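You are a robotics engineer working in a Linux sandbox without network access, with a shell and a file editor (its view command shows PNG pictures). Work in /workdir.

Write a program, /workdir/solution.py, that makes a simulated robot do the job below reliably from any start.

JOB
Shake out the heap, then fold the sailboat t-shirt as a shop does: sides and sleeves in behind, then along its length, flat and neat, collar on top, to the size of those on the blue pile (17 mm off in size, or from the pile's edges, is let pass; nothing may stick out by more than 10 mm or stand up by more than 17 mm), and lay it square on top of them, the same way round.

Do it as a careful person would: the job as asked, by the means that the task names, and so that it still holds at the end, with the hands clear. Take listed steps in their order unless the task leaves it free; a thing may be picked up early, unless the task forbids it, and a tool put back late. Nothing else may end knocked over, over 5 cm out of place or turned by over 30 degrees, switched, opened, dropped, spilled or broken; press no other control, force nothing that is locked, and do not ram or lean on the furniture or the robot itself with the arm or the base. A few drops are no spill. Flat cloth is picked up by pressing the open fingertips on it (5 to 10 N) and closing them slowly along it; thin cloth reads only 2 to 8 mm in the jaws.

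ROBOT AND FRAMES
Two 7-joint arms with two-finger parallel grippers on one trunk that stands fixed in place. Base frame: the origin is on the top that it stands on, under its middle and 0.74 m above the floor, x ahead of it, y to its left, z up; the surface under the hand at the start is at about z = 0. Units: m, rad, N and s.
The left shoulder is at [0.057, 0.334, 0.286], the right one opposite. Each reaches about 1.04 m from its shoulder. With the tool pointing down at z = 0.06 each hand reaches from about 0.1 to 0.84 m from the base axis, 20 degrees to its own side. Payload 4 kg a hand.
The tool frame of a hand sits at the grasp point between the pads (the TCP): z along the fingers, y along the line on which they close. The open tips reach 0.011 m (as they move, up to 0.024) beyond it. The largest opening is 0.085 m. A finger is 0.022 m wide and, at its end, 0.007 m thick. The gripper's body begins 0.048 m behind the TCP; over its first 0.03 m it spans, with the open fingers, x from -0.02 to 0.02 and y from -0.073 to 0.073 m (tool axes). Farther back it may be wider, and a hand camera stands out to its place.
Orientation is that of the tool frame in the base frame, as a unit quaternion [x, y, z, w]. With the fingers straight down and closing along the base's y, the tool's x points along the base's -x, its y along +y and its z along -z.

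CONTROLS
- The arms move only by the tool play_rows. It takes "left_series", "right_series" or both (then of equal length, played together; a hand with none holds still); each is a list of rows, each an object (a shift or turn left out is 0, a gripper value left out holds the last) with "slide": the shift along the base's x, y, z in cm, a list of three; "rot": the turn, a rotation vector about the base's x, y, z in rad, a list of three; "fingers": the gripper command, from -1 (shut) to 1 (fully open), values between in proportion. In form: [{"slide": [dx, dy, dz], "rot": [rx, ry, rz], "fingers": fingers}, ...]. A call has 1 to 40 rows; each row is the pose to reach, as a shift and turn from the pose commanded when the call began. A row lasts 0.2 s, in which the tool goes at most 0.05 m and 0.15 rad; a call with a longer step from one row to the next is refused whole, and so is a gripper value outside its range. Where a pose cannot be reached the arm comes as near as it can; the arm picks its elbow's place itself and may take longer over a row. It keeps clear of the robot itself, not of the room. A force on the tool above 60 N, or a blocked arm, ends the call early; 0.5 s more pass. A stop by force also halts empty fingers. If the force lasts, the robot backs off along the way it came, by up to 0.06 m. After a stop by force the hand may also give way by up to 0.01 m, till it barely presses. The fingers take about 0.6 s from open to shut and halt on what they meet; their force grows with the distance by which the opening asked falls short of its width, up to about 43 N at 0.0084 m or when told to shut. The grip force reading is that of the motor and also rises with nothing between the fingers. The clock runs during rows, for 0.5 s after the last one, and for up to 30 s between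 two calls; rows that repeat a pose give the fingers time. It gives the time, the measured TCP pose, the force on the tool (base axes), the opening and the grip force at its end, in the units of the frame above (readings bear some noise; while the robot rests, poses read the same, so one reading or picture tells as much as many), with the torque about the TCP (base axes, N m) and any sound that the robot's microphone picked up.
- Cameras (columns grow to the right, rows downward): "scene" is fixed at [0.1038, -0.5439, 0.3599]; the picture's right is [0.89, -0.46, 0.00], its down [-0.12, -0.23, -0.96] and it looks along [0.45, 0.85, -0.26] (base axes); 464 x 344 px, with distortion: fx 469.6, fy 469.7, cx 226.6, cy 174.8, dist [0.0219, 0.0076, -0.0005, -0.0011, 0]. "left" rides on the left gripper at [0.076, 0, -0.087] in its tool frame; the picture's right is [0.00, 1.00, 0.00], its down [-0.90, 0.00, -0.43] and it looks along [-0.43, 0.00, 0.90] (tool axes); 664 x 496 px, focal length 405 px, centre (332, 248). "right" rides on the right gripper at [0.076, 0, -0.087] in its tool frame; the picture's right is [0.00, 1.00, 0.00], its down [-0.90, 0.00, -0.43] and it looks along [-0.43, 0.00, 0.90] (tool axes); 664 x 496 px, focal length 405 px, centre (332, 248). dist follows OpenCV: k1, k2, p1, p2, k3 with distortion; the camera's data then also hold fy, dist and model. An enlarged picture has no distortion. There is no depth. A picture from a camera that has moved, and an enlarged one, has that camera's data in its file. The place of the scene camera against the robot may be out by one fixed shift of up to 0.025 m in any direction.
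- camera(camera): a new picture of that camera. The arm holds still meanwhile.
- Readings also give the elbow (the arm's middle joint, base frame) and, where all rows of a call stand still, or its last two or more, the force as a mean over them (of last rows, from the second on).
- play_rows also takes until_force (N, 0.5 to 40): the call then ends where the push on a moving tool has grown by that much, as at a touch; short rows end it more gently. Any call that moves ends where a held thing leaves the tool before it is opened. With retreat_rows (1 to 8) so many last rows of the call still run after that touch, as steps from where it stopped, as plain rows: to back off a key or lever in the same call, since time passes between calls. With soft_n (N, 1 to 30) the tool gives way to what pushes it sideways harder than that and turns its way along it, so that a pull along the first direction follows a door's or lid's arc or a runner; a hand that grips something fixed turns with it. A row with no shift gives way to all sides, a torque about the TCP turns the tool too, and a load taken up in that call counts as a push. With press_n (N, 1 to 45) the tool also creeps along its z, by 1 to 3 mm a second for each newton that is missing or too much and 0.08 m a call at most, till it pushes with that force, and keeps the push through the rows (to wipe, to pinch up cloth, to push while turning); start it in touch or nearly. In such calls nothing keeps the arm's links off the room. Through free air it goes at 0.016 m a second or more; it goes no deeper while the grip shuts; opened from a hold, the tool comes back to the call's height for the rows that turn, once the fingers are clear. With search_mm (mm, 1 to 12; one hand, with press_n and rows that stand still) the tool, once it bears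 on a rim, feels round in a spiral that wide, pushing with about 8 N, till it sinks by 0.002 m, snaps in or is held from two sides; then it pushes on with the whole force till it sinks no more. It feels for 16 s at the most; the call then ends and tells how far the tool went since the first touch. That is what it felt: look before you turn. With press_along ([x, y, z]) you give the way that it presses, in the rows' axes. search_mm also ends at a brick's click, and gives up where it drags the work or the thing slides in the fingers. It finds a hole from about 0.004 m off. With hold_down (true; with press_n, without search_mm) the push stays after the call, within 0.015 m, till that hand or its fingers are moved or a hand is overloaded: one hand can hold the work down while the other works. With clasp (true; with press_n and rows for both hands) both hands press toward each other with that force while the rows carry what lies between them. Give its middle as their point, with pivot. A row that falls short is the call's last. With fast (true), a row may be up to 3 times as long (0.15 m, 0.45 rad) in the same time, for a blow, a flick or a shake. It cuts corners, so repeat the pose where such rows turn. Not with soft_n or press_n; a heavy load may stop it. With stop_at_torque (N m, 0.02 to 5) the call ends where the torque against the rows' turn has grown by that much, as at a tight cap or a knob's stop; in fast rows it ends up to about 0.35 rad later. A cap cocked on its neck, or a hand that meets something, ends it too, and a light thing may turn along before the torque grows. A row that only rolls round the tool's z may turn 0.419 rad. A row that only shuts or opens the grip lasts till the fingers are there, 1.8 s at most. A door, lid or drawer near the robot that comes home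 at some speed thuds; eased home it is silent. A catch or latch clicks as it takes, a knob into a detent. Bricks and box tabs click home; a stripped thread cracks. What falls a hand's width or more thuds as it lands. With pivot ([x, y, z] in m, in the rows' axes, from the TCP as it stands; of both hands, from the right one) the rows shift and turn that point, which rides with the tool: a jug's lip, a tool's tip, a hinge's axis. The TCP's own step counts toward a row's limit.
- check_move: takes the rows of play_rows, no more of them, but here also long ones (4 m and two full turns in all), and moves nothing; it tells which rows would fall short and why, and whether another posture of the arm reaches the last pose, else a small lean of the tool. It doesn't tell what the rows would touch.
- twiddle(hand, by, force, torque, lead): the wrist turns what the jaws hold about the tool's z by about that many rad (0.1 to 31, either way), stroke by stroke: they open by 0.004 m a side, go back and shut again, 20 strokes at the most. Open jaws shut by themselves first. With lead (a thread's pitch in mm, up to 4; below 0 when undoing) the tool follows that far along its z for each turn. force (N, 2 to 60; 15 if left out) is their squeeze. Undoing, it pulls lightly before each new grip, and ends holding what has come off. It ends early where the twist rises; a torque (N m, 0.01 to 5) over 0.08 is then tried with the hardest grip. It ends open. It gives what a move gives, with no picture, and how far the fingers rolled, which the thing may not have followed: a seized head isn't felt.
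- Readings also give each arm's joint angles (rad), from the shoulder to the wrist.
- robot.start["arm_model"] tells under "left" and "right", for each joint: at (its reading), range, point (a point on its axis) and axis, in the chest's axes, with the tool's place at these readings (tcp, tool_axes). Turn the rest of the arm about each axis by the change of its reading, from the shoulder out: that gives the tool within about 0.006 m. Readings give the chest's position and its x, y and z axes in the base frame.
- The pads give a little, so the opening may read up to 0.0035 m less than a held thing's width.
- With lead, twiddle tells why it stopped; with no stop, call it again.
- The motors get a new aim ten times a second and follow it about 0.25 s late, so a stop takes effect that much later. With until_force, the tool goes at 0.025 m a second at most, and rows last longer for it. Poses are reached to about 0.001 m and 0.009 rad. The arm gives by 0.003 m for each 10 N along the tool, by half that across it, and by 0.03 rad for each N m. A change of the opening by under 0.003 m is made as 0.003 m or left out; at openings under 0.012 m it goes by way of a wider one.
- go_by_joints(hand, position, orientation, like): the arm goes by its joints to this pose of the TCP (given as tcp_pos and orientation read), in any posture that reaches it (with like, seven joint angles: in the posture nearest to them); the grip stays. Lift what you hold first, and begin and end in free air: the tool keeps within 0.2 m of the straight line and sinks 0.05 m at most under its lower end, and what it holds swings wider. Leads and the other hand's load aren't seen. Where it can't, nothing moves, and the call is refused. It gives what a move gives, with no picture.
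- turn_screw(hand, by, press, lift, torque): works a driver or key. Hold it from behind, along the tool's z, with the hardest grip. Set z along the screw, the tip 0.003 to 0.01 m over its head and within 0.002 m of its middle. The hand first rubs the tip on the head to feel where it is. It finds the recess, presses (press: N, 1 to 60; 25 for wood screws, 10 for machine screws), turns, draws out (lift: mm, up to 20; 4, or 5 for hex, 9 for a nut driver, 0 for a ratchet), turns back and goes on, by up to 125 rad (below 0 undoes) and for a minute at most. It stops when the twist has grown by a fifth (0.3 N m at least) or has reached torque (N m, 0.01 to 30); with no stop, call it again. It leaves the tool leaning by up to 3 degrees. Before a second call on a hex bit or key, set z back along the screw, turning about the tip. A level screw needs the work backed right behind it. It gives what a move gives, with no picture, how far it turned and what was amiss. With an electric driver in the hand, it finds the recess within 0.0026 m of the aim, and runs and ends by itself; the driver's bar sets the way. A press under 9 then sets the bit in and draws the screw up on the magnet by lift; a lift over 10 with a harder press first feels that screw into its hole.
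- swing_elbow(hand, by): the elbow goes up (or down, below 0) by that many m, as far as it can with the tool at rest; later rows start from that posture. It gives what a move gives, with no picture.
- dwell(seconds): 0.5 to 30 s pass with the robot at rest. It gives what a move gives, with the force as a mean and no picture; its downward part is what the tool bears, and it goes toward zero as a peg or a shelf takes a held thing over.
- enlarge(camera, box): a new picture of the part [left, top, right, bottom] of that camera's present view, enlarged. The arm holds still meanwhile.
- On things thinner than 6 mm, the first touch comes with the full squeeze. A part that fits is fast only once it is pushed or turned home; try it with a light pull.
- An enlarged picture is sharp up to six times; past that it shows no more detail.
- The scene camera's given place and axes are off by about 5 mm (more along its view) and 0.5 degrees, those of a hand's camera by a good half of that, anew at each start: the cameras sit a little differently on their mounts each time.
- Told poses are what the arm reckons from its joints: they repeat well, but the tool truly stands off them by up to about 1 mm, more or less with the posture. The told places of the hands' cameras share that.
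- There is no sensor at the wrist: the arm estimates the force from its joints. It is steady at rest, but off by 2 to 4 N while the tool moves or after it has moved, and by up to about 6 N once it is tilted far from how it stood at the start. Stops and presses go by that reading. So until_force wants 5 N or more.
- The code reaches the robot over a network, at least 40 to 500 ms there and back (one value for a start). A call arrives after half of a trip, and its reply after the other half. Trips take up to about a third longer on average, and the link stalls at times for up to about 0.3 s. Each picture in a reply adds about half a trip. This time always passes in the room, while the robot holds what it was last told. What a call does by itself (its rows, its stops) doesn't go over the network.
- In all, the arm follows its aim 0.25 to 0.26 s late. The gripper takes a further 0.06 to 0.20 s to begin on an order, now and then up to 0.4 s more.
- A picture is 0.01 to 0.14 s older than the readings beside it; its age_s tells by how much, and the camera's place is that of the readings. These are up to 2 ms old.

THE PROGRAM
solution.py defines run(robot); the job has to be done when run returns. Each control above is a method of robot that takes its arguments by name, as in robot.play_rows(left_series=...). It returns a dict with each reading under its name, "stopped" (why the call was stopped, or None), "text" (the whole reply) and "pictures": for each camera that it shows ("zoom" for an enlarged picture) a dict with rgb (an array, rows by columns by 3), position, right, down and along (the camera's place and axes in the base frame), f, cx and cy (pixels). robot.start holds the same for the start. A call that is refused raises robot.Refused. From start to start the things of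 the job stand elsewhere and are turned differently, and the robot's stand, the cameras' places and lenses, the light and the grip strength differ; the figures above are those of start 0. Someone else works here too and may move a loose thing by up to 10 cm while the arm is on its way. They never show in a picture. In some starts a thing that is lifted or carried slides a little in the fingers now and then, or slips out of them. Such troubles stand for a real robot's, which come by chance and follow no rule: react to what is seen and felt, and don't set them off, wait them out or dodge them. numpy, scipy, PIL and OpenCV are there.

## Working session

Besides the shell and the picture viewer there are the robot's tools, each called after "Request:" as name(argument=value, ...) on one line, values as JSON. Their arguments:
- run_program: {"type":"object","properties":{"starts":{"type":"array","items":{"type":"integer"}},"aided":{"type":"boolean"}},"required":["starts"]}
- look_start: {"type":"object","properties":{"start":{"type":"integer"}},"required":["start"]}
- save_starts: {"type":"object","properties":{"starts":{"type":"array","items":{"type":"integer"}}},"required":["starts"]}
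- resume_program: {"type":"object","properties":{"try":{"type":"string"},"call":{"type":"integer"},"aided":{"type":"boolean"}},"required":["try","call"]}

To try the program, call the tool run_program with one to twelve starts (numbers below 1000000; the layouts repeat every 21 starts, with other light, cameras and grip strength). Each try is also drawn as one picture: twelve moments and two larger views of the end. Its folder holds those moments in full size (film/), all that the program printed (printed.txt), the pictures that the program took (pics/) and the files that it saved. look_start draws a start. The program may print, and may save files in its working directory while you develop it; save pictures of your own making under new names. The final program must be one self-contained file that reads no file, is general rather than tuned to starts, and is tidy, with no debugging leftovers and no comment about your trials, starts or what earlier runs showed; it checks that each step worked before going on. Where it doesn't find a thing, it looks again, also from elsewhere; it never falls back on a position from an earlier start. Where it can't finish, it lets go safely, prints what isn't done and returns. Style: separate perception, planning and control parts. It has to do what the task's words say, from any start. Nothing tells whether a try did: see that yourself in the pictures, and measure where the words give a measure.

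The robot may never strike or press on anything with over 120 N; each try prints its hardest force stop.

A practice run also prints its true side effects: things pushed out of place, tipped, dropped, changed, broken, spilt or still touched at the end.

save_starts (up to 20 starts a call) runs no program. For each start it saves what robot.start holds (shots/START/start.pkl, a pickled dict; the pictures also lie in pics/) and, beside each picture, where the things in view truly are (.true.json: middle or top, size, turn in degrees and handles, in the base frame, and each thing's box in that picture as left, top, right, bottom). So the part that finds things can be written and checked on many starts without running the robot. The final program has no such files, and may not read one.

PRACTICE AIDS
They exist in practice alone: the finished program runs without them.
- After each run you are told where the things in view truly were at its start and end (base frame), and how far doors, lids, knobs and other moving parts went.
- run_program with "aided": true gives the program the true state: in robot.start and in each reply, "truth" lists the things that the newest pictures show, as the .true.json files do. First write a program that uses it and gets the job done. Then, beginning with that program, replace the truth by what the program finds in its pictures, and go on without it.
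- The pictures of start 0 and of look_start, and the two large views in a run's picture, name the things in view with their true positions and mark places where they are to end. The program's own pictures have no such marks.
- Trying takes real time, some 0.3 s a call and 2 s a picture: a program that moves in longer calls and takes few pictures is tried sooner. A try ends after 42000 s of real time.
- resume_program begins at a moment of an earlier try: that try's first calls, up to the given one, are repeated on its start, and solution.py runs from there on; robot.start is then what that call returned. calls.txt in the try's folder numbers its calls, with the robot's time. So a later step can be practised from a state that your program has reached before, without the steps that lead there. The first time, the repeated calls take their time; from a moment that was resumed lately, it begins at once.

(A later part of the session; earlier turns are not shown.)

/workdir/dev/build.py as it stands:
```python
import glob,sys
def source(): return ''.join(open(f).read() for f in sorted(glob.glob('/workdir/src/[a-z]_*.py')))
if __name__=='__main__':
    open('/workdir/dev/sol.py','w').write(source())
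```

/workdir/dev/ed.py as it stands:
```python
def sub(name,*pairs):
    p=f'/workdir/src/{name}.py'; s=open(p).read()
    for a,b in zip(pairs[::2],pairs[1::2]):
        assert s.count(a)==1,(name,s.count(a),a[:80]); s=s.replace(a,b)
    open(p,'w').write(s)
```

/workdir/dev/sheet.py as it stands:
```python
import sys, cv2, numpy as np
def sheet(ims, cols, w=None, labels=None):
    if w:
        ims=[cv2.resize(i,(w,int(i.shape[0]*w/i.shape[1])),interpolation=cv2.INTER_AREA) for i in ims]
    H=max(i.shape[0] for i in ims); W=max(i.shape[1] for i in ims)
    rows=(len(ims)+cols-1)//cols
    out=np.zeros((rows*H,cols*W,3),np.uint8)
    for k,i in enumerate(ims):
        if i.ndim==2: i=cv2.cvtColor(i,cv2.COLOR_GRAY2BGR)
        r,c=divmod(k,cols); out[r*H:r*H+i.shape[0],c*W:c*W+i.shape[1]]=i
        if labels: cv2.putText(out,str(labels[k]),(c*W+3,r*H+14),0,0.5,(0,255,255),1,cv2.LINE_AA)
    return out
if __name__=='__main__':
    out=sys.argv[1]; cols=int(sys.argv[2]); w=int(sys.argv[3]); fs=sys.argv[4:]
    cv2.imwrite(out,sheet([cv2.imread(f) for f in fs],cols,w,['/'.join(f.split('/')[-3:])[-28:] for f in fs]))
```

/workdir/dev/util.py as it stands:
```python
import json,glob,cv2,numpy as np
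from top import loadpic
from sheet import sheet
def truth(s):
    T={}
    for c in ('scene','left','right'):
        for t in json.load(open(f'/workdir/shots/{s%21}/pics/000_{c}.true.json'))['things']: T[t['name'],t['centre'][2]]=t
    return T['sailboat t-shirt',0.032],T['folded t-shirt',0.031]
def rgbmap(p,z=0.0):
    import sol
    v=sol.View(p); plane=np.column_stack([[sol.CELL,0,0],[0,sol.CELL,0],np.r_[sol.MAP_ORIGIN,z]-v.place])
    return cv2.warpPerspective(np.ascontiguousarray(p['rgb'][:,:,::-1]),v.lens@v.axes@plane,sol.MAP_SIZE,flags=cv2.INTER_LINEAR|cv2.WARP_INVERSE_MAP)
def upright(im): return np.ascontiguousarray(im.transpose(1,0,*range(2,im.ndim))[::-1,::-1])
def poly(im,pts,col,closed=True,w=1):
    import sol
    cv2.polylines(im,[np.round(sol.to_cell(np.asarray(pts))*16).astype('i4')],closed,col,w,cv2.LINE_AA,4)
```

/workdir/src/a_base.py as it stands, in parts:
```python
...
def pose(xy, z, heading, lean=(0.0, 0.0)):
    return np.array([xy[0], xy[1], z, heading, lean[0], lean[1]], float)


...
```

View /workdir/runs/021_start362/film.png

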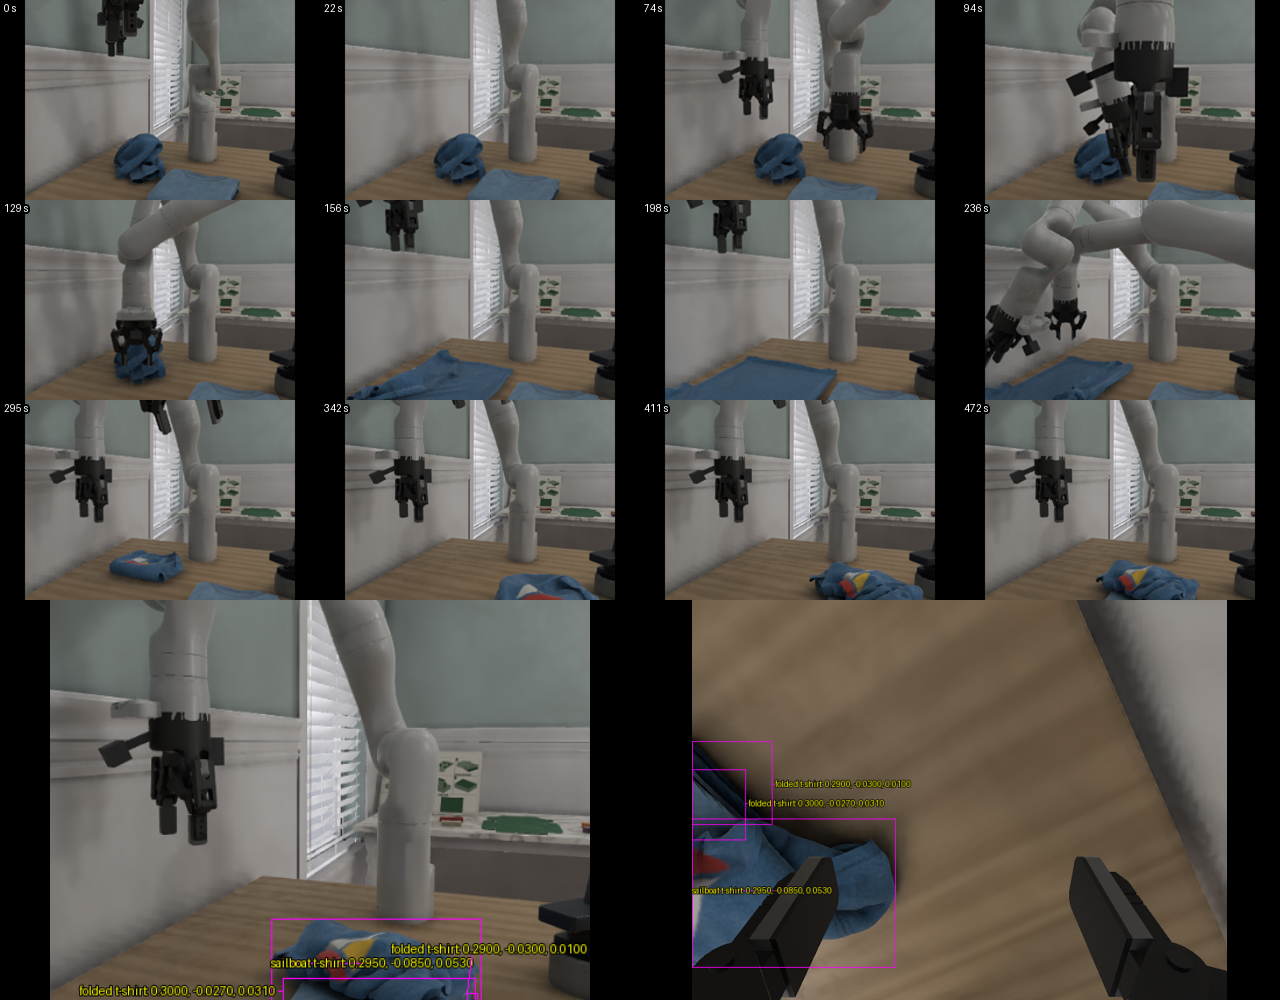

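```bash
cd /workdir; grep -v '^#' runs/021_start374/log.txt | sed -E 's/([0-9]\.[0-9]{3})[0-9]+/\1/g; s/array//g; s/np.float64//g' | grep -v '^STATE' | cut -c1-200 | sed -n '1,22p;44,70p'; diff <(cat src_v6/*.py) <(cat src/*.py) | cut -c1-170
```

```text
V 374 {'one': 1} 03:48:45
PILE 39 [ 0.569 -0.2  ] -3.011 0.192 0.230 0.037
ROOM 0 [0. 0.] heap 299 486
SEEN 49 True 0.029 False
PLAN 70 1.5 {'left': (([ 0.369, -0.379,  0.004,  1.186,  0.141,  0.348]), ([0.645, 0.031, 0.012, 0.003, 0.   , 0.   ]), (0.6)), 'right': (([ 0.19 , -0.483,  0.004,  0.486,  0.531,  0.28 ]), ([0.255, 0
MOVED
DID False 72 04:03:53
SITE [0.42 0.15] 5.759
SEEN 83 True 0.031 False
SEEN 98 True 0.030 False
PLAN 109 1.4 {'left': (([ 0.373, -0.378,  0.004,  1.193,  0.138,  0.349]), ([0.645, 0.032, 0.012, 0.011, 0.   , 0.   ]), (0.6)), 'right': (([ 0.194, -0.485,  0.004,  0.493,  0.528,  0.284]), ([0.255, 
MOVED
DID False 111 04:08:05
SEEN 122 True 0.031 False
SEEN 136 True 0.030 False
PLAN 147 1.5 {'left': (([ 0.373, -0.378,  0.004,  1.193,  0.138,  0.349]), ([0.645, 0.032, 0.012, 0.011, 0.   , 0.   ]), (0.6)), 'right': (([ 0.194, -0.485,  0.004,  0.493,  0.528,  0.284]), ([0.255, 
JAWS 6.0/5 6.0/22
HELD 3.2/40 4.8/41
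DID True 159 04:31:31
SEEN 167 True 0.092 False
PLAN 171 0.0 {'left': (([ 0.568,  0.28 ,  0.004,  0.1  , -0.075, -0.007]), ([0.328, 0.38 , 0.012, 1.047, 0.   , 0.2  ]), (0.42)), 'right': (([0.28 , 0.251, 0.004, 0.1  , 0.   , 0.   ]), ([0.175, 0.114
JAWS 3.2/17 5.6/5
PILE 255 [ 0.569 -0.2  ] -3.009 0.191 0.229 0.038
SEEN 259 True 0.040 True
PACKET [ 0.001 -0.183] -0.020 0.200 0.228
PLAN 263 0 {'right': (([ 0.343,  0.173,  0.004,  1.019,  0.255, -0.157]), ([ 0.662, -0.188,  0.056,  1.703,  0.197,  0.053]), (0.32))}
MOVED
DID False 264 05:14:01
SEEN 268 True 0.040 True
PLAN 271 0 {'right': (([ 0.34 ,  0.178,  0.004,  1.03 ,  0.257, -0.154]), ([ 0.657, -0.189,  0.056,  1.703,  0.197,  0.053]), (0.36))}
MOVED
DID False 272 05:14:30
SEEN 276 True 0.040 True
PLAN 279 0 {'right': (([ 0.336,  0.18 ,  0.004,  1.03 ,  0.257, -0.154]), ([ 0.652, -0.189,  0.056,  1.703,  0.197,  0.053]), (0.36))}
MOVED
DID False 280 05:14:59
SEEN 284 True 0.040 True
Not done: the cloth could not be picked up.
done 05:15:14
515a516,525
> def side_edge(cloth, body, side, half):
>     """Of a folded side: its least reach, and the point that sticks out most beyond half or its own line, and how far."""
>     heights = np.linspace(-0.19, 0.15, 18)
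>     reaches = cloth.reaches(body, side, heights)
>     slope, offset = stats.theilslopes(reaches, heights, method="joint")[:2]
>     x, y = body.local(cloth.outline).T
>     excess = side * x - np.minimum(half, offset + slope * y)
>     return reaches.min(), cloth.outline[excess.argmax()], excess.max()
> 
> 
520c530,531
<         self.cloth = Cloth(views[0], table, pile, pile.height + 0.017)
---
>         cloths = [Cloth(view, table, pile, pile.height + 0.017) for view in views]
>         self.cloth = cloths[0]
523,524c534,536
<         x, y = pile.local(self.cloth.outline).T
<         self.overhang = np.array([x.max(), -x.min(), y.max(), -y.min()]) - np.repeat([pile.width, pile.length], 2) / 2
---
>         outlines = [pile.local(cloth.outline).T for cloth in cloths if cloth is self.cloth or cloth.whole]
>         extents = np.mean([[x.max(), -x.min(), y.max(), -y.min()] for x, y in outlines], axis=0)
>         self.overhang = extents - np.repeat([pile.width, pile.length], 2) / 2
844c856,857
< HEM_LINE, CHEST_LINE = -0.012, -0.007  # fold lines against the pile's side, so that the chest covers the rest
---
> FOLD_LINE = np.array([-0.015, -0.007])  # against the pile's side, at hem and chest: the chest is to cover the rest
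> SKEW_TAKES = 0.008  # how much farther in the fold comes for each radian that the sleeve's grip is skewed
847,850c860,864
< HEM_GRIPS = [(0.0, 0.0, 0.0, 0.0), (-0.6, 0.0, 0.0, 1.8), (0.6, 0.0, 0.0, 5.0), (-0.6, 0.0, 0.025, 6.0), (0.0, 0.0, 0.045, 14.0)]
< SLEEVE_GRIPS = [(0.0, 0.0, 0.0, 0.0), (0.6, 0.0, 0.0, 1.8), (-0.6, 0.0, 0.018, 4.0), (0.6, 0.02, 0.0, 12.0),
<                 (-0.6, 0.02, 0.018, 14.0), (0.6, 0.04, 0.0, 25.0), (-0.6, 0.04, 0.018, 27.0)]
< FALLS_SHORT = 0.062  # what the bend and the pinch take off a flap that is folded over
---
> HEM_GRIPS = [(0.0, 0.0, 0.0, 0.0), (-0.6, 0.0, 0.0, 1.8), (0.6, 0.0, 0.0, 5.0), (-0.6, 0.0, 0.025, 6.0),
>              (-1.57, -0.006, 0.013, 11.0), (0.0, 0.0, 0.045, 14.0)]
> SLEEVE_GRIPS = [(0.0, 0.0, 0.0, 0.0), (0.6, 0.0, 0.0, 1.8), (-0.6, 0.0, 0.018, 4.0), (1.57, 0.0, -0.018, 10.0),
>                 (0.6, 0.02, 0.0, 12.0), (-0.6, 0.02, 0.018, 14.0), (1.57, 0.018, -0.018, 20.0), (0.6, 0.04, 0.0, 40.0)]
> FALLS_SHORT = 0.072  # what the bend and the pinch take off a flap that is folded over
967c981,982
<     return np.column_stack([grip.place + np.outer(share, span), z, grip.pose[3] - 2 * skew * share, leans])
---
>     mirror_turn = -2 * skew if abs(skew) < 1.2 else 0.0
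>     return np.column_stack([grip.place + np.outer(share, span), z, grip.pose[3] + mirror_turn * share, leans])
979c994,1005
< def side_folds(holds, body, side, pile, sleeve_z=0.018):
---
> def fold_line(pile):
>     """How far from the middle line a side is to be folded, at the hem and at the chest."""
>     return pile.width / 2 + FOLD_LINE
> 
> 
> def second_fold_line(cloth, body, pile):
>     """The same for the right side, so that it makes up for most of what the left one lies off."""
>     found = [np.median(cloth.reaches(body, -1, y + np.linspace(-0.03, 0.03, 7))) for y in (-0.16, 0.1)]
>     return fold_line(pile) + np.clip(0.7 * (fold_line(pile) - found), -0.012, 0.012)
> 
> 
> def side_folds(holds, body, side, line, sleeve_z=0.018):
981c1007
<     def variants(hold, choices, line, end_z):
---
>     def variants(hold, choices, half, end_z, skew_takes):
985c1011
<             end = body.at(side * (pile.width + 2 * line) - x, y)
---
>             end = body.at(2 * side * (half + skew_takes * min(abs(skew), 0.6)) - x, y)
988,989c1014,1015
<     for pair in itertools.product(variants(holds[0], HEM_GRIPS, HEM_LINE, LAID),
<                                   variants(holds[1], SLEEVE_GRIPS, CHEST_LINE, sleeve_z)):
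---
>     for pair in itertools.product(variants(holds[0], HEM_GRIPS, line[0], LAID, 0.0),
>                                   variants(holds[1], SLEEVE_GRIPS, line[1], sleeve_z, SKEW_TAKES)):
994,997c1020,1021
< def tucks(cloth, body, side, half):
<     """Ways to bring in the part of a folded side that lies farthest beyond half the width."""
<     tip = corner_of(cloth, side * body.right, 0.0)
<     excess = side * body.local(tip)[0] - half
---
> def tucks(cloth, tip, excess, outward):
>     """Ways to bring in a tip that sticks out of a folded side by excess."""
999,1001c1023,1025
<         grip = Grip(spot_near(cloth.mask, tip, 0.02), rotated(side * body.right, skew))
<         end = grip.place - max(2 * (excess - 0.02), excess) * side * body.right
<         yield Step([grip], [fold_over(grip, end, 0.018, -side * body.right)], 0.036, 0.02, drawback=3 * abs(skew))
---
>         grip = Grip(spot_near(cloth.mask, tip, 0.02), rotated(outward, skew))
>         end = grip.place - max(2 * (excess - 0.02), excess + 0.01) * outward
>         yield Step([grip], [fold_over(grip, end, 0.018, -outward)], 0.036, 0.02, drawback=3 * abs(skew))
1032c1056,1057
<     ends = pile.at(x, (y + y.mean()) / 2 - PACKET_BEYOND)
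---
>     crumpled = (pile.length - packet.length) / 2  # about so much of a difference in length goes as the packet hangs
>     ends = pile.at(x, (y + y.mean() - crumpled) / 2 - PACKET_BEYOND)
1099c1124
<             *(side_folds([on_shirt(body, side * x, y) for x, y in ((0.137, 0.013), (0.19, 0.315))], body, side, pile)
---
>             *(side_folds(on_shirt(body, side * np.array([0.137, 0.19]), np.array([0.013, 0.315])), body, side, fold_line(pile))
1175,1185c1200,1207
< def choose_workplace(space, heap):
<     """The pushes that make room by taking the pile aside (none if there is room enough), and the site for folding."""
<     least, site = choose_site(space)
<     route = []
<     if least < ROOMY:
<         return route, site
<     for cost, shifts in sorted(detours(space, heap), key=lambda detour: detour[0]):
<         total, box = choose_site(space.but(pile=space.pile.shifted(sum(shifts))), least - cost, 20, 3)
<         if box:
<             least, site, route = cost + total, box, shifts
<     return route, choose_site(space.but(pile=space.pile.shifted(sum(route))))[1] if route else site
---
> def choose_route(space, heap):
>     """The pushes that make room by taking the pile aside; none if there is room enough."""
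>     least, route = choose_site(space)[0], []
>     for cost, shifts in sorted(detours(space, heap), key=lambda detour: detour[0]) if least > ROOMY else ():
>         total, site = choose_site(space.but(pile=space.pile.shifted(sum(shifts))), least - cost, 20, 3)
>         if site:
>             least, route = cost + total, shifts
>     return route
1523c1545
< SIDE_OUT, SIDE_IN = 0.012, 0.035  # how far a folded side may lie outside and inside the pile's width
---
> SIDE_OUT, SIDE_IN = 0.019, 0.028  # how far a folded side may lie outside and inside its line
1525c1547,1551
< FLAT_SHIRT_AREA = np.array([[0.19, -0.025], [0.275, 0.28], [0.2, 0.39], [0.06, 0.47]])
---
> 
> 
> def flat_area(body):
>     """The outline within which the shirt lies when it is spread."""
>     return on_shirt(body, *mirrored(np.array([[0.19, -0.025], [0.275, 0.28], [0.2, 0.39], [0.06, 0.47]])).T)
1684c1710
<                 outline = on_shirt(self.site, *mirrored(FLAT_SHIRT_AREA).T)
---
>                 outline = flat_area(self.site)
1687c1713
<     def fold_side(self, body, side, sleeve_z, area, height):
---
>     def fold_side(self, body, side, line, sleeve_z, area, height):
1689,1691c1715,1716
<         pile, flat_area = self.space.pile, on_shirt(body, *mirrored(FLAT_SHIRT_AREA).T)
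<         self.insist(lambda deeper: side_folds(side_holds(self.cloth, body, side, deeper), body, side, pile, sleeve_z),
<                     flat_area, 0.48, 0.004)
---
>         self.insist(lambda deeper: side_folds(side_holds(self.cloth, body, side, deeper), body, side, line, sleeve_z),
>                     flat_area(body), 0.48, 0.004)
1694c1719,1720
<             if self.cloth.reaches(body, side, np.linspace(-0.19, 0.15, 18)).min() < pile.width / 2 - SIDE_IN:
---
>             least, tip, excess = side_edge(self.cloth, body, side, line[1])
>             if least < line.mean() - SIDE_IN:
1696c1722
<             if np.max(side * body.local(self.cloth.outline)[:, 0]) < pile.width / 2 + SIDE_OUT:
---
>             if excess < SIDE_OUT:
1699c1725
<                 self.perform(tucks(self.cloth, body, side, pile.width / 2 + CHEST_LINE))
---
>                 self.perform(tucks(self.cloth, tip, excess, side * body.right))
1704,1705c1730,1732
<         self.fold_side(body, -1, 0.016, on_shirt(body, *mirrored(FLAT_SHIRT_AREA).T), 0.48)
<         self.fold_side(body, 1, 0.022, Box(body.centre, body.angle, 0.26, 0.48).corners(), 0.4)
---
>         self.fold_side(body, -1, fold_line(self.space.pile), 0.016, flat_area(body), 0.48)
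>         line = second_fold_line(self.cloth, body, self.space.pile)
>         self.fold_side(body, 1, line, 0.022, Box(body.centre, body.angle, 0.26, 0.48).corners(), 0.4)
1771,1772c1798
<         route, self.site = choose_workplace(self.space, heap)
<         for shift in route:
---
>         for shift in choose_route(self.space, heap):
1776,1777c1802
<         if route:
<             self.site = choose_site(self.space)[1]
---
>         self.site = choose_site(self.space)[1]
```

View /workdir/runs/021_start374/film.png

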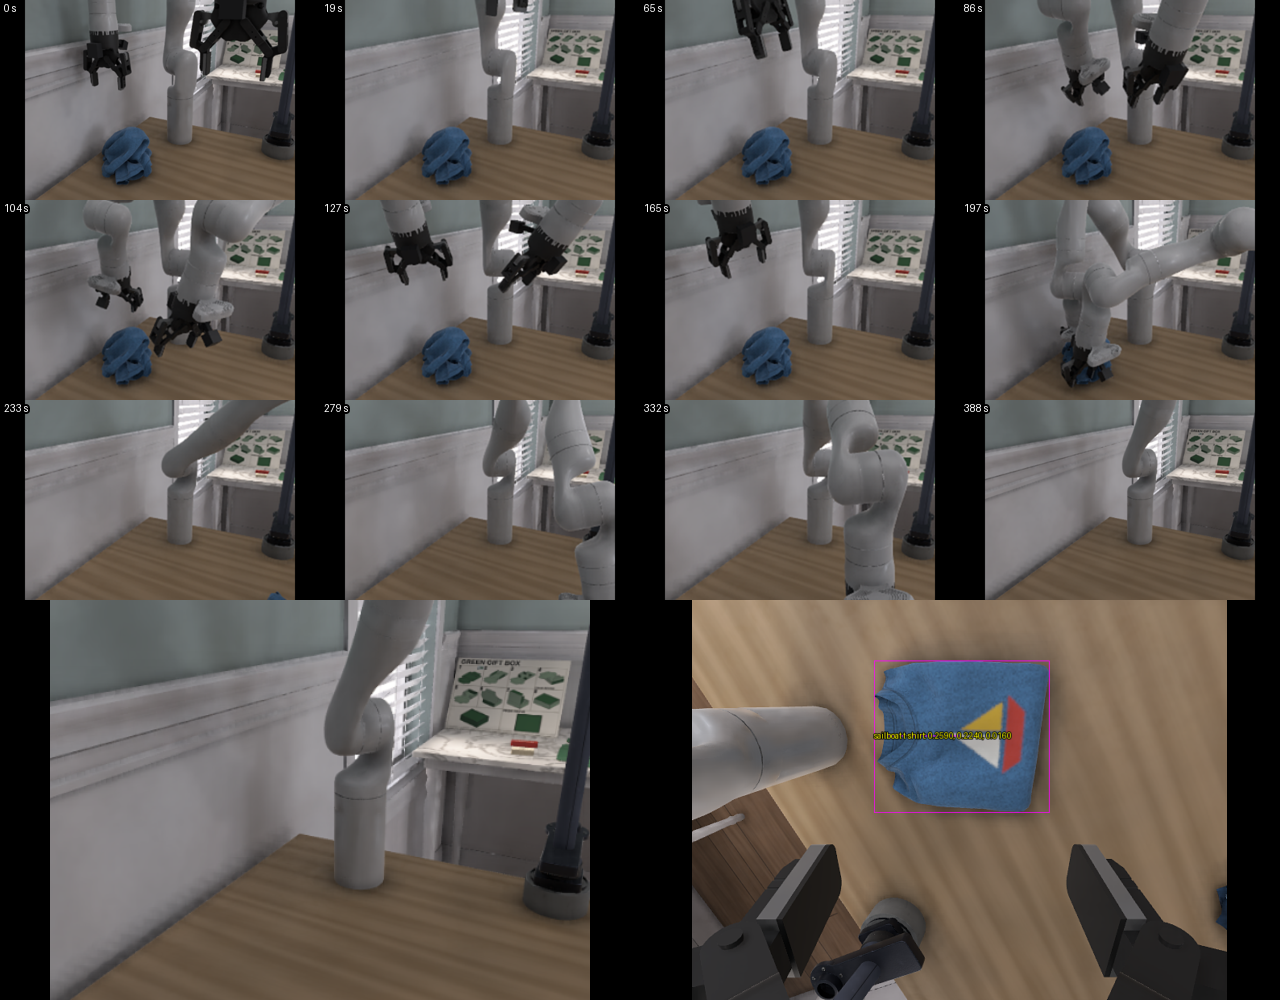

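```bash
cd /workdir/dev; cat tables.py t26.py v9.py t16.py; cat mock.py | head -80; ls ../shots | head -30; ls ../shots/0 ../view ../pics | head -40; ls *.pkl 2>/dev/null
```

```text
import glob,pickle,sol,util,numpy as np,cv2,mock
def load(s):
    fs=glob.glob(f'/workdir/runs/00[89]_start{s%21}/table.pkl')
    return pickle.load(open(fs[0],'rb'))[0] if fs else mock.table_of(s)
if __name__=='__main__':
    ims=[]
    for s in range(21):
        T=load(s); fs=sorted(glob.glob(f'/workdir/runs/00[89]_start{s}/pics/*.png'))[3:7]
        im=np.zeros((760,540,3),'u1')
        for f in fs:
            p=util.loadpic(f); m=util.rgbmap(p); seen=sol.View(p).from_above()[3]; im[seen]=(m*(120/np.median(m[seen]))).clip(0,255).astype('u1')[seen]
        im[T.clutter]=(0,0,160); util.poly(im,T.corners,(0,255,0),w=2)
        for w in T.walls: util.poly(im,[w[:2]*w[2]+sol.left_of(w[:2]),w[:2]*w[2]-sol.left_of(w[:2])],(0,0,255),False,2)
        for p in sol.POSTS: cv2.circle(im,tuple(int(v) for v in sol.to_cell(p[:2])),int(p[2]/sol.CELL),(255,255,255),2)
        ims.append(util.upright(im)[50:,50:-50]); print(s,np.round(T.walls,3).tolist(),end='; ')
    cv2.imwrite('../view/b.png',util.sheet(ims,6,320,list(range(21))))
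from t23 import *
import sol,pickle
np.set_printoptions(precision=2,suppress=True)
def report(sp,b):
    log=[]
    for steps in site_tasks(b,sp.pile):
        c,st,mv,_=ranked(sp.but(margin=SITE_MARGIN),steps)[0]; rows,_=in_steps(mv,0.04,0.2); P=np.stack([rows[h] for h in HANDS],1)
        (l,lb),(r,rb)=(sp.room(h,P[:,k]) for k,h in enumerate(HANDS))
        log.append('%.0f(d%.0f %d,%d,%d)'%(c,st.drawback,l.min()*1000,r.min()*1000,arm_gap(lb,rb).min()*1000))
    cb=clearance(sp,on_shirt(b,*dense(mirrored(BODY_OUTLINE)).T)).min(); cs=clearance(sp,on_shirt(b,*mirrored(SLEEVE_OUTLINE).T)).min()
    return ' '.join(map(str,[np.round(b.centre,2),round(np.degrees(b.angle)),'clear %d %d'%(cb*1000,cs*1000),*log]))
def heap_of(s): return dense(np.array(util.truth(s)[0]['corners'])[:,:2],0.01)
if __name__=='__main__':
  keep=sol.choose_site
  for s in map(int,sys.argv[1:]):
    sp=space_of(s); t=time.time(); L=[]
    def spy(space,*a): o=keep(space,*a); L.append('%s:%s'%(np.round(sp.pile.local(space.pile.centre),2)+0.,round(o[0])) if o[1] else ''); return o
    sol.choose_site=spy; route=choose_route(sp,heap_of(s)); q=sp.but(pile=sp.pile.shifted(sum(route))); b=spy(q)[1]; pickle.dump((route,b),open(f'/tmp/site{s}.pkl','wb')); M=list(filter(None,L))
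    print(s,len(L),M[0],M[-1],'legs',len(route),'cpu',round(time.time()-t),report(sp.but(pile=sp.pile.shifted(sum(route))),b),flush=True)
from t26 import *
ims=[]
SH=mirrored(np.vstack([BODY_OUTLINE[:2],SLEEVE_OUTLINE,BODY_OUTLINE[3:]]))
for s in map(int,sys.argv[1:]):
    sp=space_of(s); route,b=pickle.load(open(f'/tmp/site{s}.pkl','rb')); T=sp.table; k=330
    im=np.full((350,440,3),40,'u1'); P=lambda a:np.round(np.c_[220-np.atleast_2d(a)[:,1]*k,320-np.atleast_2d(a)[:,0]*k]).astype('i4')
    cv2.fillPoly(im,[P(T.corners)],(110,160,200))
    for w in T.walls: cv2.polylines(im,[P([w[:2]*w[2]+2*left_of(w[:2]),w[:2]*w[2]-2*left_of(w[:2])])],False,(0,0,255),2)
    for p in POSTS: cv2.circle(im,tuple(P(p[:2])[0].tolist()),int(p[2]*k),(255,255,255),2)
    cv2.fillPoly(im,[P(heap_of(s))],(150,110,60))
    for q,c in ((sp.pile,(255,200,100)),(sp.pile.shifted(sum(route)),(0,255,0))): cv2.polylines(im,[P(q.corners())],True,c,2); cv2.line(im,*map(tuple,P([q.centre,q.at(0,0.115)]).tolist()),c,2)
    cv2.polylines(im,[P(on_shirt(b,*SH.T))],True,(0,0,0),2); cv2.putText(im,str(s),(5,20),0,0.7,(0,255,255),2); ims.append(im)
ims+=[ims[0]*0]*(-len(ims)%3); cv2.imwrite('../view/a.png',np.vstack([np.hstack(ims[i:i+3]) for i in range(0,len(ims),3)]))
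import sys,io,contextlib,traceback,mock,importlib,sol,tables,time,numpy as np
from sol import *
exp=importlib.import_module(sys.argv[1])
def clipx(P,lo,hi): return np.c_[P[:,0].clip(lo,hi),P[:,1]]
SH=mirrored(np.array([[0.161,0],[0.158,0.25],[0.2,0.25],[0.232,0.32],[0.19,0.365],[0.125,0.398],[0.052,0.437]]))
JOB=[None]; init=Job.__init__
def spy(s,r): JOB[0]=s; init(s,r)
Job.__init__=spy
keep=sol.shaken_area
def cso(step):
    o=keep(step); c=o.mean(0); JOB[0].area=Box(c,bearing(o[0]-o[3]),0,0); m.polys=[(JOB[0].area.at(*np.array([[0.155,-0.12],[0.16,0.02],[0.21,0.1],[0.05,0.16],[-0.05,0.16],[-0.21,0.1],[-0.16,0.02],[-0.155,-0.12]]).T),(65,110,150),0.004)]; return o
sol.shaken_area=cso
pp=Job.push_pile
def push_pile(job,goal):
    old=job.space.pile.centre; pp(job,goal); d=job.space.pile.centre-old; m.pile=dict(m.pile,centre=[*(np.array(m.pile['centre'][:2])+d),0.031])
    if len(m.polys[0])>2 and m.polys[0][2]>0.05: m.polys=[(p[0]+d,*p[1:]) for p in m.polys]
Job.push_pile=push_pile
sol.relief=lambda views,places:np.full(len(places),0.039 if len(places)>0 else 0)
def hook():
    n=[0]
    def h(s,w0):
        if any(w0[h]<0.001 and s.w[h]>0.01 for h in HANDS):
            job=JOB[0]; i=min(n[0],5); n[0]+=1
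            strip=clipx(SH,-0.092,0.092); pk=np.array([[0.092,-0.028],[0.092,0.2],[-0.092,0.2],[-0.092,-0.028]])
            put=lambda P:on_shirt(job.site,*P.T)
            P=[SH,put(SH),put(clipx(SH,-0.09,1)),put(strip),put(pk),job.space.pile.corners()][i]
            s.polys=[(P,(65,110,150),0.054 if i==5 else 0.004)]+([(job.space.pile.corners(-0.06) if i==5 else put(np.array([[.03,.05],[.03,.1],[-.03,.1],[-.03,.05]])),(200,60,60),0.055 if i==5 else 0.016)] if i>=4 else [])
    return h
s=int(sys.argv[2]); m=mock.Mock(s%21,tables.load(s%21),True); m.hook=hook()
c=np.array(m.shirt['own_corners'])[:,:2]; u=unit(c[2]-c[3]); mid=(c[2]+c[3])/2
m.polys=[(np.array([c[2]+0.012*u,mid+0.09*left_of(u)-0.02*u,c[3]-0.022*u,mid-0.09*left_of(u)-0.02*u]),(65,110,150))]
buf=io.StringIO(); t=time.time()
try:
    with contextlib.redirect_stdout(buf): exp.run(m,s)
except Exception: print(traceback.format_exc()[-700:])
L=buf.getvalue().split('\n')
print(s,'t',round(m.t),'worst',round(m.worst,3),'cpu',round(time.time()-t,1),*[l[:90] for l in L if l.startswith(('ROOM','SITE','Not','The','Start'))],'db',*[l.split()[2] for l in L if l.startswith('PLAN')],'mock',buf.getvalue().count('MOCK'),flush=True)
open(f'/tmp/mock{s}.txt','w').write(buf.getvalue())
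"""Kinematic stand-in for the robot: no cloth physics; renders a flat scene."""
import pickle, numpy as np, cv2, sol
from scipy.spatial.transform import Rotation as Rot
import util
class Refused(Exception): pass
class Mock:
    Refused=Refused
    def __init__(s,start,table,verbose=False):
        s.start=pickle.load(open(f'/workdir/shots/{start}/start.pkl','rb')); s.table=table; s.verbose=verbose
        s.shirt,s.pile=util.truth(start); s.t=0; s.log=[]
        s.p={h:np.array(s.start[h+'_tcp_pos']) for h in sol.HANDS}; s.R={h:Rot.from_quat(s.start[h+'_orientation']) for h in sol.HANDS}
        s.roll={h:s.start[h+'_joint angles'][6]*(-1 if h=='left' else 1) for h in sol.HANDS}; s.w={h:0.085 for h in sol.HANDS}
        c=np.array(s.shirt['own_corners']); s.polys=[(np.array([c[2][:2]+(c[2]-c[3])[:2]*0.1,s.shirt['neck'][:2],c[3][:2]+(c[3]-c[2])[:2]*0.1,c[0][:2]]),(65,110,150))]
        s.start['truth']=[s.shirt,s.pile]; s.hook=None; s.worst=1
    def arm(s,h):
        P=sol.pose_of(s.p[h],s.R[h].as_matrix(),0); a=sol.Postures(h,P); P[3]+=2*np.pi*np.round((s.roll[h]-a.roll[0])/2/np.pi); a=sol.Postures(h,P); s.roll[h]=a.roll[0]; return a
    def reply(s,**k):
        o={'stopped':None,'text':'','t':round(s.t,1),'pictures':{},'truth':[s.shirt,s.pile]}
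        for h in sol.HANDS:
            a=s.arm(h); o.update({h+'_tcp_pos':s.p[h].tolist(),h+'_orientation':s.R[h].as_quat().tolist(),h+'_joint angles':a.joints(),h+'_gripper_width':max(s.w[h],0.005),h+'_ft_force':[0,0,0],h+'_elbow':a.elbow[0].tolist(),h+'_gripper_force':10})
        o.update(k); return o
    def play_rows(s,left_series=None,right_series=None,fast=False,**k):
        ser={h:r for h,r in zip(sol.HANDS,(left_series,right_series)) if r}; n=len(next(iter(ser.values())))
        assert 1<=n<=40 and all(len(r)==n for r in ser.values()); assert not(fast and 'press_n' in k)
        import json; json.dumps(ser)
        p0,R0=dict(s.p),dict(s.R); m=3 if fast else 1; w0=dict(s.w)
        for i in range(n):
            for h,rows in ser.items():
                p=p0[h]+np.array(rows[i].get('slide',[0,0,0]))/100; R=Rot.from_rotvec(rows[i].get('rot',[0,0,0]))*R0[h]
                if np.linalg.norm(p-s.p[h])>0.05*m or (R*s.R[h].inv()).magnitude()>0.15*m: raise AssertionError(f'row {i} too long {np.linalg.norm(p-s.p[h])} {(R*s.R[h].inv()).magnitude()}')
                s.p[h],s.R[h]=p,R
                if 'fingers' in rows[i]: s.w[h]=(rows[i]['fingers']+1)/2*0.085
            A={h:s.arm(h) for h in sol.HANDS}; g=min(sol.arm_gap(A['left'].balls(),A['right'].balls())[0],*[A[h].slack[0] for h in ser])
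            s.worst=min(s.worst,g)
            if g<-0.01 and s.verbose: print('  MOCK tight',round(g,3),i,{h:(np.round(s.p[h],2),round(A[h].slack[0],3)) for h in A})
        s.t+=n*0.2+0.7
        if s.hook: s.hook(s,w0)
        return s.reply()
    def go_by_joints(s,hand,position,orientation,like):
        s.p[hand]=np.array(position); s.R[hand]=Rot.from_quat(orientation); s.roll[hand]=like[6]*(-1 if hand=='left' else 1); s.t+=10; return s.reply()
    def check_move(s,left_series=None,right_series=None):
        assert all(len(r)<=40 for r in(left_series,right_series) if r); s.t+=0.25; return {'text':'every row is in reach','stopped':None}
    def swing_elbow(s,hand,by): s.t+=2; return s.reply()
    def dwell(s,seconds): s.t+=seconds; return s.reply()
    def render(s,h,f,cx,cy):
        A=s.R[h].as_matrix(); ax=sol.CAMERA_AXES@A.T; pos=s.p[h]+A@sol.CAMERA_PLACE
        im=np.zeros((496,664,3),'u1'); im[:]=(120,85,65)
        def fill(P,z,col):
            P=np.asarray(P); P=np.concatenate([np.linspace(a,b,30) for a,b in zip(P,np.roll(P,-1,0))]); d=(np.c_[P,np.full(len(P),z)]-pos)@ax.T; d=d[d[:,2]>0.03]
            if len(d)>2: cv2.fillPoly(im,[np.round((d[:,:2]/d[:,2:]*f+[cx,cy])*16).astype('i4')],col,cv2.LINE_AA,4)
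        for w in s.table.walls:
            n=w[:2]; t=sol.left_of(n); o=n*w[2]; fill([o+t,o-t,o-t+n*0.5,o+t+n*0.5],0,(160,160,160))
        fill(s.table.corners,0,(165,135,103))
        b=sol.Box(s.pile['centre'][:2],np.radians(s.pile['yaw']+90),0.18,0.22)
        fill(b.at(np.array([-.088,.088,.09,.06,.05,0,-.05,-.06,-.09]),np.array([-.11,-.11,.088,.098,.11,.1,.11,.098,.088])),0.031,(110,145,160))
        for P,col,*z in s.polys: fill(P,z[0] if z else 0.004,col)
        return {'rgb':im,'position':pos,'right':ax[0],'down':ax[1],'along':ax[2],'f':f,'cx':cx,'cy':cy}
    def camera(s,camera): s.t+=0.3; return {'pictures':{camera:s.render(camera,404.7,332,248) if camera!='scene' else None},'truth':[s.shirt,s.pile]}
    def enlarge(s,camera,box):
        assert box[0]>=0 and box[1]>=0 and box[2]<=664 and box[3]<=496,box
        k=664/(box[2]-box[0]); s.t+=0.3; return {'pictures':{'zoom':s.render(camera,404.7*k,(332-box[0])*k,(248-box[1])*k)},'truth':[s.shirt,s.pile]}
def table_of(s):
    import glob
    fs=sorted(glob.glob(f'/workdir/runs/006_start{s%21}/pics/*.png'))[3:7]
    vs=[sol.View(util.loadpic(f)) for f in fs]; wood=[vs[2].wood_colour(),vs[3].wood_colour()]
    return sol.Table([v.balance(wood[i%2]) for i,v in enumerate(vs)])
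0
1
10
11
12
13
14
15
16
17
18
19
2
20
21
22
23
26
3
31
38
4
40
47
5
59
6
7
8
9
../pics:

../shots/0:
pics
start.pkl

../view:
a.png
b.png
c.png
l.png
r.png
s.png
top.png
```

```bash
cd /workdir/dev; ls ../runs/00[89]_start*/table.pkl | wc -l; ls ../shots/5/pics; cat t23.py | head -20; cat util.py | head -50; cat logger.py; cat xp.py | head -40; df -h /workdir /tmp | cat; nproc; free -g | head -2
```

```text
20
000_left.json
000_left.png
000_left.true.json
000_right.json
000_right.png
000_right.true.json
000_scene.json
000_scene.png
000_scene.true.json
from sol import *
import sol,tables,util,sys,time
from stereo import truepile
def space_of(s):
    sp=Space(); sp.table=tables.load(s%21); sp.pile=truepile(s); return sp
def report(sp,b):
    log=[]; keep=sol.ranked
    def spy(*a):
        o=keep(*a); c,st,mv,_=o[0]; rows,_=in_steps(mv,0.04,0.2); P=np.stack([rows[h] for h in HANDS],1)
        (l,lb),(r,rb)=(sp.room(h,P[:,k]) for k,h in enumerate(HANDS))
        log.append('%.0f(d%.0f %d,%d,%d l%.1f)'%(c,st.drawback,l.min()*1000,r.min()*1000,arm_gap(lb,rb).min()*1000,np.linalg.norm(P[...,4:],axis=-1).max())); return o
    sol.ranked=spy; sp.margin=SITE_MARGIN; sol.folding_cost(sp,b,1e9); sp.margin=MARGIN; sol.ranked=keep
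    cb=clearance(sp,on_shirt(b,*dense(mirrored(BODY_OUTLINE)).T)).min(); cs=clearance(sp,on_shirt(b,*mirrored(SLEEVE_OUTLINE).T)).min()
    return ' '.join(map(str,[np.round(b.centre,2),round(np.degrees(b.angle)),'clear %d %d'%(cb*1000,cs*1000),*log]))
if __name__=='__main__':
  for s in map(int,sys.argv[1:]):
    sp=space_of(s); t=time.time(); b=choose_site(sp)
    print(s,report(sp,b),'pile',round(np.degrees(sp.pile.angle)),'cpu',round(time.time()-t),flush=True)
import json,glob,cv2,numpy as np
from top import loadpic
from sheet import sheet
def truth(s):
    T={}
    for c in ('scene','left','right'):
        for t in json.load(open(f'/workdir/shots/{s%21}/pics/000_{c}.true.json'))['things']: T[t['name'],t['centre'][2]]=t
    return T['sailboat t-shirt',0.032],T['folded t-shirt',0.031]
def rgbmap(p,z=0.0):
    import sol
    v=sol.View(p); plane=np.column_stack([[sol.CELL,0,0],[0,sol.CELL,0],np.r_[sol.MAP_ORIGIN,z]-v.place])
    return cv2.warpPerspective(np.ascontiguousarray(p['rgb'][:,:,::-1]),v.lens@v.axes@plane,sol.MAP_SIZE,flags=cv2.INTER_LINEAR|cv2.WARP_INVERSE_MAP)
def upright(im): return np.ascontiguousarray(im.transpose(1,0,*range(2,im.ndim))[::-1,::-1])
def poly(im,pts,col,closed=True,w=1):
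    import sol
    cv2.polylines(im,[np.round(sol.to_cell(np.asarray(pts))*16).astype('i4')],closed,col,w,cv2.LINE_AA,4)
import sys,time,os,numpy as np
class Logged:
    """Wraps the robot: logs each call to log.txt and keeps the newest truth."""
    def __init__(s,robot):
        s._r=robot; s.start=robot.start; s.Refused=robot.Refused; s.truth=robot.start.get('truth'); s.n=0
    def shirt(s): return s._shirt
    def __getattr__(s,name):
        def call(**k):
            t=time.time(); s.n+=1
            try: o=getattr(s._r,name)(**k)
            except Exception as e: print(f'#{s.n} {name} REFUSED {e}',flush=True); raise
            s.truth=o.get('truth') or s.truth
            for x in o.get('truth') or []:
                if 'sail' in x['name']: s._shirt=x
            opts={a:b for a,b in k.items() if not a.endswith('series') and a not in('position','orientation','like')}
            rows=len(k.get('left_series') or k.get('right_series') or [])
            line=f"#{s.n} {name} n={rows} {opts} real={time.time()-t:.0f} t={o.get('t')}"
            if 'left_tcp_pos' in o:
                for h in('left','right'):
                    if h+'_series' in k or k.get('hand')==h: line+=f" {h[0]}:{np.round(o[h+'_tcp_pos'],3).tolist()} w={o[h+'_gripper_width']:.4f} g={o[h+'_gripper_force']} F={o[h+'_ft_force']} q={np.round(o[h+'_joint angles'],1).tolist()} e={np.round(o[h+'_elbow'],2).tolist()}"
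                extra=[l for l in o['text'].split('\n') if l and not l.startswith(('t:','left_','right_','chest','left joints','right joints'))]
                if extra: line+=' !! '+' / '.join(extra)
            if name=='check_move' and 'every row' not in o['text']: line+=' !! '+o['text']
            print(line,flush=True)
            return o
        return call
"""Helpers for experiments."""
import os,sys,time,pickle,numpy as np
from sol import *
import logger
np.set_printoptions(precision=3,suppress=True,linewidth=220)
def variant(tag):
    os.makedirs('/tmp/var',exist_ok=True)
    for k in range(100):
        try: os.close(os.open(f'/tmp/var/{tag}_{k}',os.O_CREAT|os.O_EXCL)); return k
        except FileExistsError: pass
def state(r,label):
    t=r.shirt(); print('STATE',label,{k:v for k,v in t.items() if k not in('name','box')},flush=True); return t
def true_pile(r):
    for t in r.start['truth']:
        if 'folded' in t['name'] and t['centre'][2]>0.02: return Box(t['centre'][:2],np.radians(t['yaw']+90),0.18,0.22,0.031)
def assign(job,paths,verbose=True):
    """paths: two pose paths; picks hands and headings."""
    best=None
    for order in (HANDS,HANDS[::-1]):
        rows,_=in_steps(dict(zip(order,paths)),0.04,0.2)
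        rows={h:np.vstack([p[0],rows[h]]) for h,p in zip(order,paths)}
        m,room=job.space.with_best_headings(rows)
        if best is None or room>best[1]: best={h:turned(p,m[h][0,3]-p[0,3]) for h,p in zip(order,paths)},room
    if verbose: print('  plan room',round(best[1],3),{h:p[0] for h,p in best[0].items()})
    return best[0]
def grab(job,move,opening=0.055,sweeps=None):
    a=job.arms
    a.travel({h:raised(p[0],0.05) for h,p in move.items()},opening,0.14)
    a.pinch({h:p[0] for h,p in move.items()},opening,sweeps)
    print('  jaws',[a.jaws(h) for h in move])
def shake(job,d,amp=0.04,n=2,dz=0.0):
    a=job.arms; s=np.r_[amp*np.asarray(d),dz,0,0,0]
    seq=[1,1,-1,-1]*n+[0,0]
    a.play({h:a.pose[h]+np.outer(seq,s) for h in HANDS},fast=True)
def overhead(job,r,label,centre,half=0.27):
    pts=np.array([[centre[0]+dx,centre[1]+dy,0] for dx in(-half,0,half) for dy in(-half,0,half)])
    v=job.arms.look(pts,0.5)[0]; state(r,label)
    c=Cloth(v,job.table,job.space.pile); return c
def start(robot,tag,mock=False):
    if not mock: sys.stdout=open('log.txt','w',buffering=1)
Filesystem      Size  Used Avail Use% Mounted on
/dev/vda        252G  1.8G   80G   3% /
/dev/vda        252G  1.8G   80G   3% /
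2
               total        used        free      shared  buff/cache   available
Mem:               3           0           3           0           0           3
```

```bash
cd /workdir; cp -r src src_v7; cd dev; cat ed.py; cat > /tmp/e1.py <<'EOF'
from ed import sub
sub('d_plan','''HEM_GRIPS = [(0.0, 0.0, 0.0, 0.0), (-0.6, 0.0, 0.0, 1.8), (0.6, 0.0, 0.0, 5.0), (-0.6, 0.0, 0.025, 6.0),
             (-1.57, -0.006, 0.013, 11.0), (0.0, 0.0, 0.045, 14.0)]
SLEEVE_GRIPS = [(0.0, 0.0, 0.0, 0.0), (0.6, 0.0, 0.0, 1.8), (-0.6, 0.0, 0.018, 4.0), (1.57, 0.0, -0.018, 10.0),
                (0.6, 0.02, 0.0, 12.0), (-0.6, 0.02, 0.018, 14.0), (1.57, 0.018, -0.018, 20.0), (0.6, 0.04, 0.0, 40.0)]
''','''HEM_GRIPS = [(0.0, 0.0, 0.0, 0.0), (-0.6, 0.0, 0.0, 1.8), (0.6, 0.0, 0.0, 5.0), (-0.6, 0.0, 0.025, 6.0), (0.0, 0.0, 0.045, 14.0)]
SLEEVE_GRIPS = [(0.0, 0.0, 0.0, 0.0), (0.6, 0.0, 0.0, 1.8), (-0.6, 0.0, 0.018, 4.0), (0.6, 0.02, 0.0, 12.0),
                (-0.6, 0.02, 0.018, 14.0), (0.6, 0.04, 0.0, 25.0), (-0.6, 0.04, 0.018, 27.0)]
''','''    mirror_turn = -2 * skew if abs(skew) < 1.2 else 0.0
    return np.column_stack([grip.place + np.outer(share, span), z, grip.pose[3] + mirror_turn * share, leans])''',
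'''    return np.column_stack([grip.place + np.outer(share, span), z, grip.pose[3] - 2 * skew * share, leans])''',
'min(abs(skew), 0.6)','abs(skew)')
EOF
PYTHONPATH=. python /tmp/e1.py; python build.py; (OMP_NUM_THREADS=1 python t26.py 0 1 2 3 4 5 6 7 8 9 10 > /tmp/a.txt &  OMP_NUM_THREADS=1 python t26.py 11 12 13 14 15 16 17 18 19 20 > /tmp/b.txt; wait); cat /tmp/a.txt /tmp/b.txt
```

```text
def sub(name,*pairs):
    p=f'/workdir/src/{name}.py'; s=open(p).read()
    for a,b in zip(pairs[::2],pairs[1::2]):
        assert s.count(a)==1,(name,s.count(a),a[:80]); s=s.replace(a,b)
    open(p,'w').write(s)
Still running in the background as job /tmp/bash_jobs.1000/c5608961f014 (pid 1953).
```

```bash
cat /tmp/a.txt /tmp/b.txt; ps aux | grep t26 | head -3; cat /tmp/bash_jobs.1000/c5608961f014/rc
```

```text
0 11 [0. 0.]:47 [-0.15 -0.05]:17 legs 2 cpu 172 [ 0.38 -0.09] 100 clear 25 48 6(d0 24,9,32) 4(d0 16,41,30) 1(d0 45,38,128) 2(d2 44,24,128) 3(d0 21,30,25)
1 3 [0. 0.]:56 [0. 0.]:56 legs 0 cpu 22 [ 0.32 -0.11] 100 clear 24 -5 19(d0 12,3,20) 7(d0 23,24,22) 14(d4 18,17,196) 6(d5 32,31,80) 3(d0 18,20,20)
2 31 [0. 0.]:47 [ 0.   -0.15]:21 legs 1 cpu 234 [ 0.4 -0.1] 80 clear 25 77 8(d0 26,17,20) 2(d0 35,22,22) 2(d0 19,24,55) 1(d0 47,19,59) 8(d0 29,21,20)
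3 2 [0. 0.]:22 [0. 0.]:22 legs 0 cpu 94 [ 0.48 -0.13] 90 clear 30 19 6(d0 8,22,30) 9(d0 42,31,19) 3(d2 34,20,178) 0(d0 45,29,126) 3(d0 23,22,21)
4 7 [0. 0.]:48 [-0.15 -0.05]:20 legs 2 cpu 107 [ 0.36 -0.09] 100 clear 27 34 7(d0 19,8,25) 3(d0 25,25,21) 1(d0 43,22,128) 6(d5 42,35,80) 3(d0 21,26,21)
5 19 [0. 0.]:282 [ 0.1  -0.05]:71 legs 2 cpu 273 [ 0.43 -0.16] 40 clear 13 -27 2(d0 21,24,37) 4(d0 31,20,19) 29(d14 9,31,37) 7(d0 6,19,114) 9(d2 10,23,26)
6 2 [0. 0.]:108 [0. 0.]:108 legs 0 cpu 151 [ 0.31 -0.1 ] 90 clear 14 -23 25(d0 6,10,13) 4(d0 33,21,23) 30(d16 11,23,95) 11(d7 26,20,112) 19(d6 18,26,20)
7 2 [0. 0.]:30 [0. 0.]:30 legs 0 cpu 100 [ 0.42 -0.11] 0 clear 28 36 5(d0 19,20,57) 16(d0 21,6,11) 1(d0 42,54,22) 1(d0 48,54,20) 7(d2 18,19,19)
8 2 [0. 0.]:29 [0. 0.]:29 legs 0 cpu 96 [ 0.44 -0.13] 350 clear 38 0 7(d0 18,20,79) 7(d0 32,21,17) 0(d0 29,54,35) 2(d2 48,26,30) 8(d2 20,20,24)
11 2 [0. 0.]:29 [0. 0.]:29 legs 0 cpu 119 [ 0.37 -0.11] 90 clear 26 20 9(d0 17,11,19) 6(d0 31,19,30) 4(d2 37,19,112) 6(d5 46,21,80) 4(d0 23,21,23)
12 2 [0. 0.]:20 [0. 0.]:20 legs 0 cpu 124 [ 0.48 -0.12] 90 clear 25 120 7(d0 6,18,32) 7(d0 28,39,21) 1(d0 44,20,80) 0(d0 50,28,78) 4(d0 33,28,20)
13 9 [0. 0.]:33 [0. 0.]:33 legs 0 cpu 87 [ 0.37 -0.11] 100 clear 18 44 10(d0 22,5,36) 9(d0 9,21,22) 2(d0 47,29,119) 6(d5 46,36,80) 3(d0 19,21,20)
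14 9 [0. 0.]:106 [-0.25 -0.05]:25 legs 2 cpu 252 [ 0.35 -0.1 ] 90 clear 27 37 7(d0 25,12,34) 3(d0 35,21,30) 2(d0 41,20,78) 6(d5 38,16,80) 6(d2 19,27,18)
15 51 [0. 0.]:43 [ 0.  -0.1]:16 legs 1 cpu 434 [ 0.53 -0.1 ] 100 clear 30 84 7(d0 26,16,23) 5(d0 20,39,20) 1(d0 44,23,127) 0(d0 45,48,126) 3(d0 30,29,22)
16 26 [0. 0.]:160 [ 0.2  -0.05]:60 legs 2 cpu 402 [ 0.37 -0.2 ] 50 clear 4 7 3(d0 17,20,49) 18(d6 9,16,14) 9(d2 23,32,63) 3(d0 22,19,38) 11(d6 23,24,18)
agent     2110  0.0  0.0   4320  2656 ?        S    08:15   0:00 grep t26cat: /tmp/bash_jobs.1000/c5608961f014/rc: No such file or directory
```

```bash
cd /workdir/dev; while pgrep -f t26.py >/dev/null; do sleep 5; done; tail -n 2 /tmp/a.txt; tail -n 4 /tmp/b.txt; python v9.py 1 5 6 10 16 19 20 14 9
```

```text
Still running in the background as job /tmp/bash_jobs.1000/44645bcf30eb (pid 2127).
```

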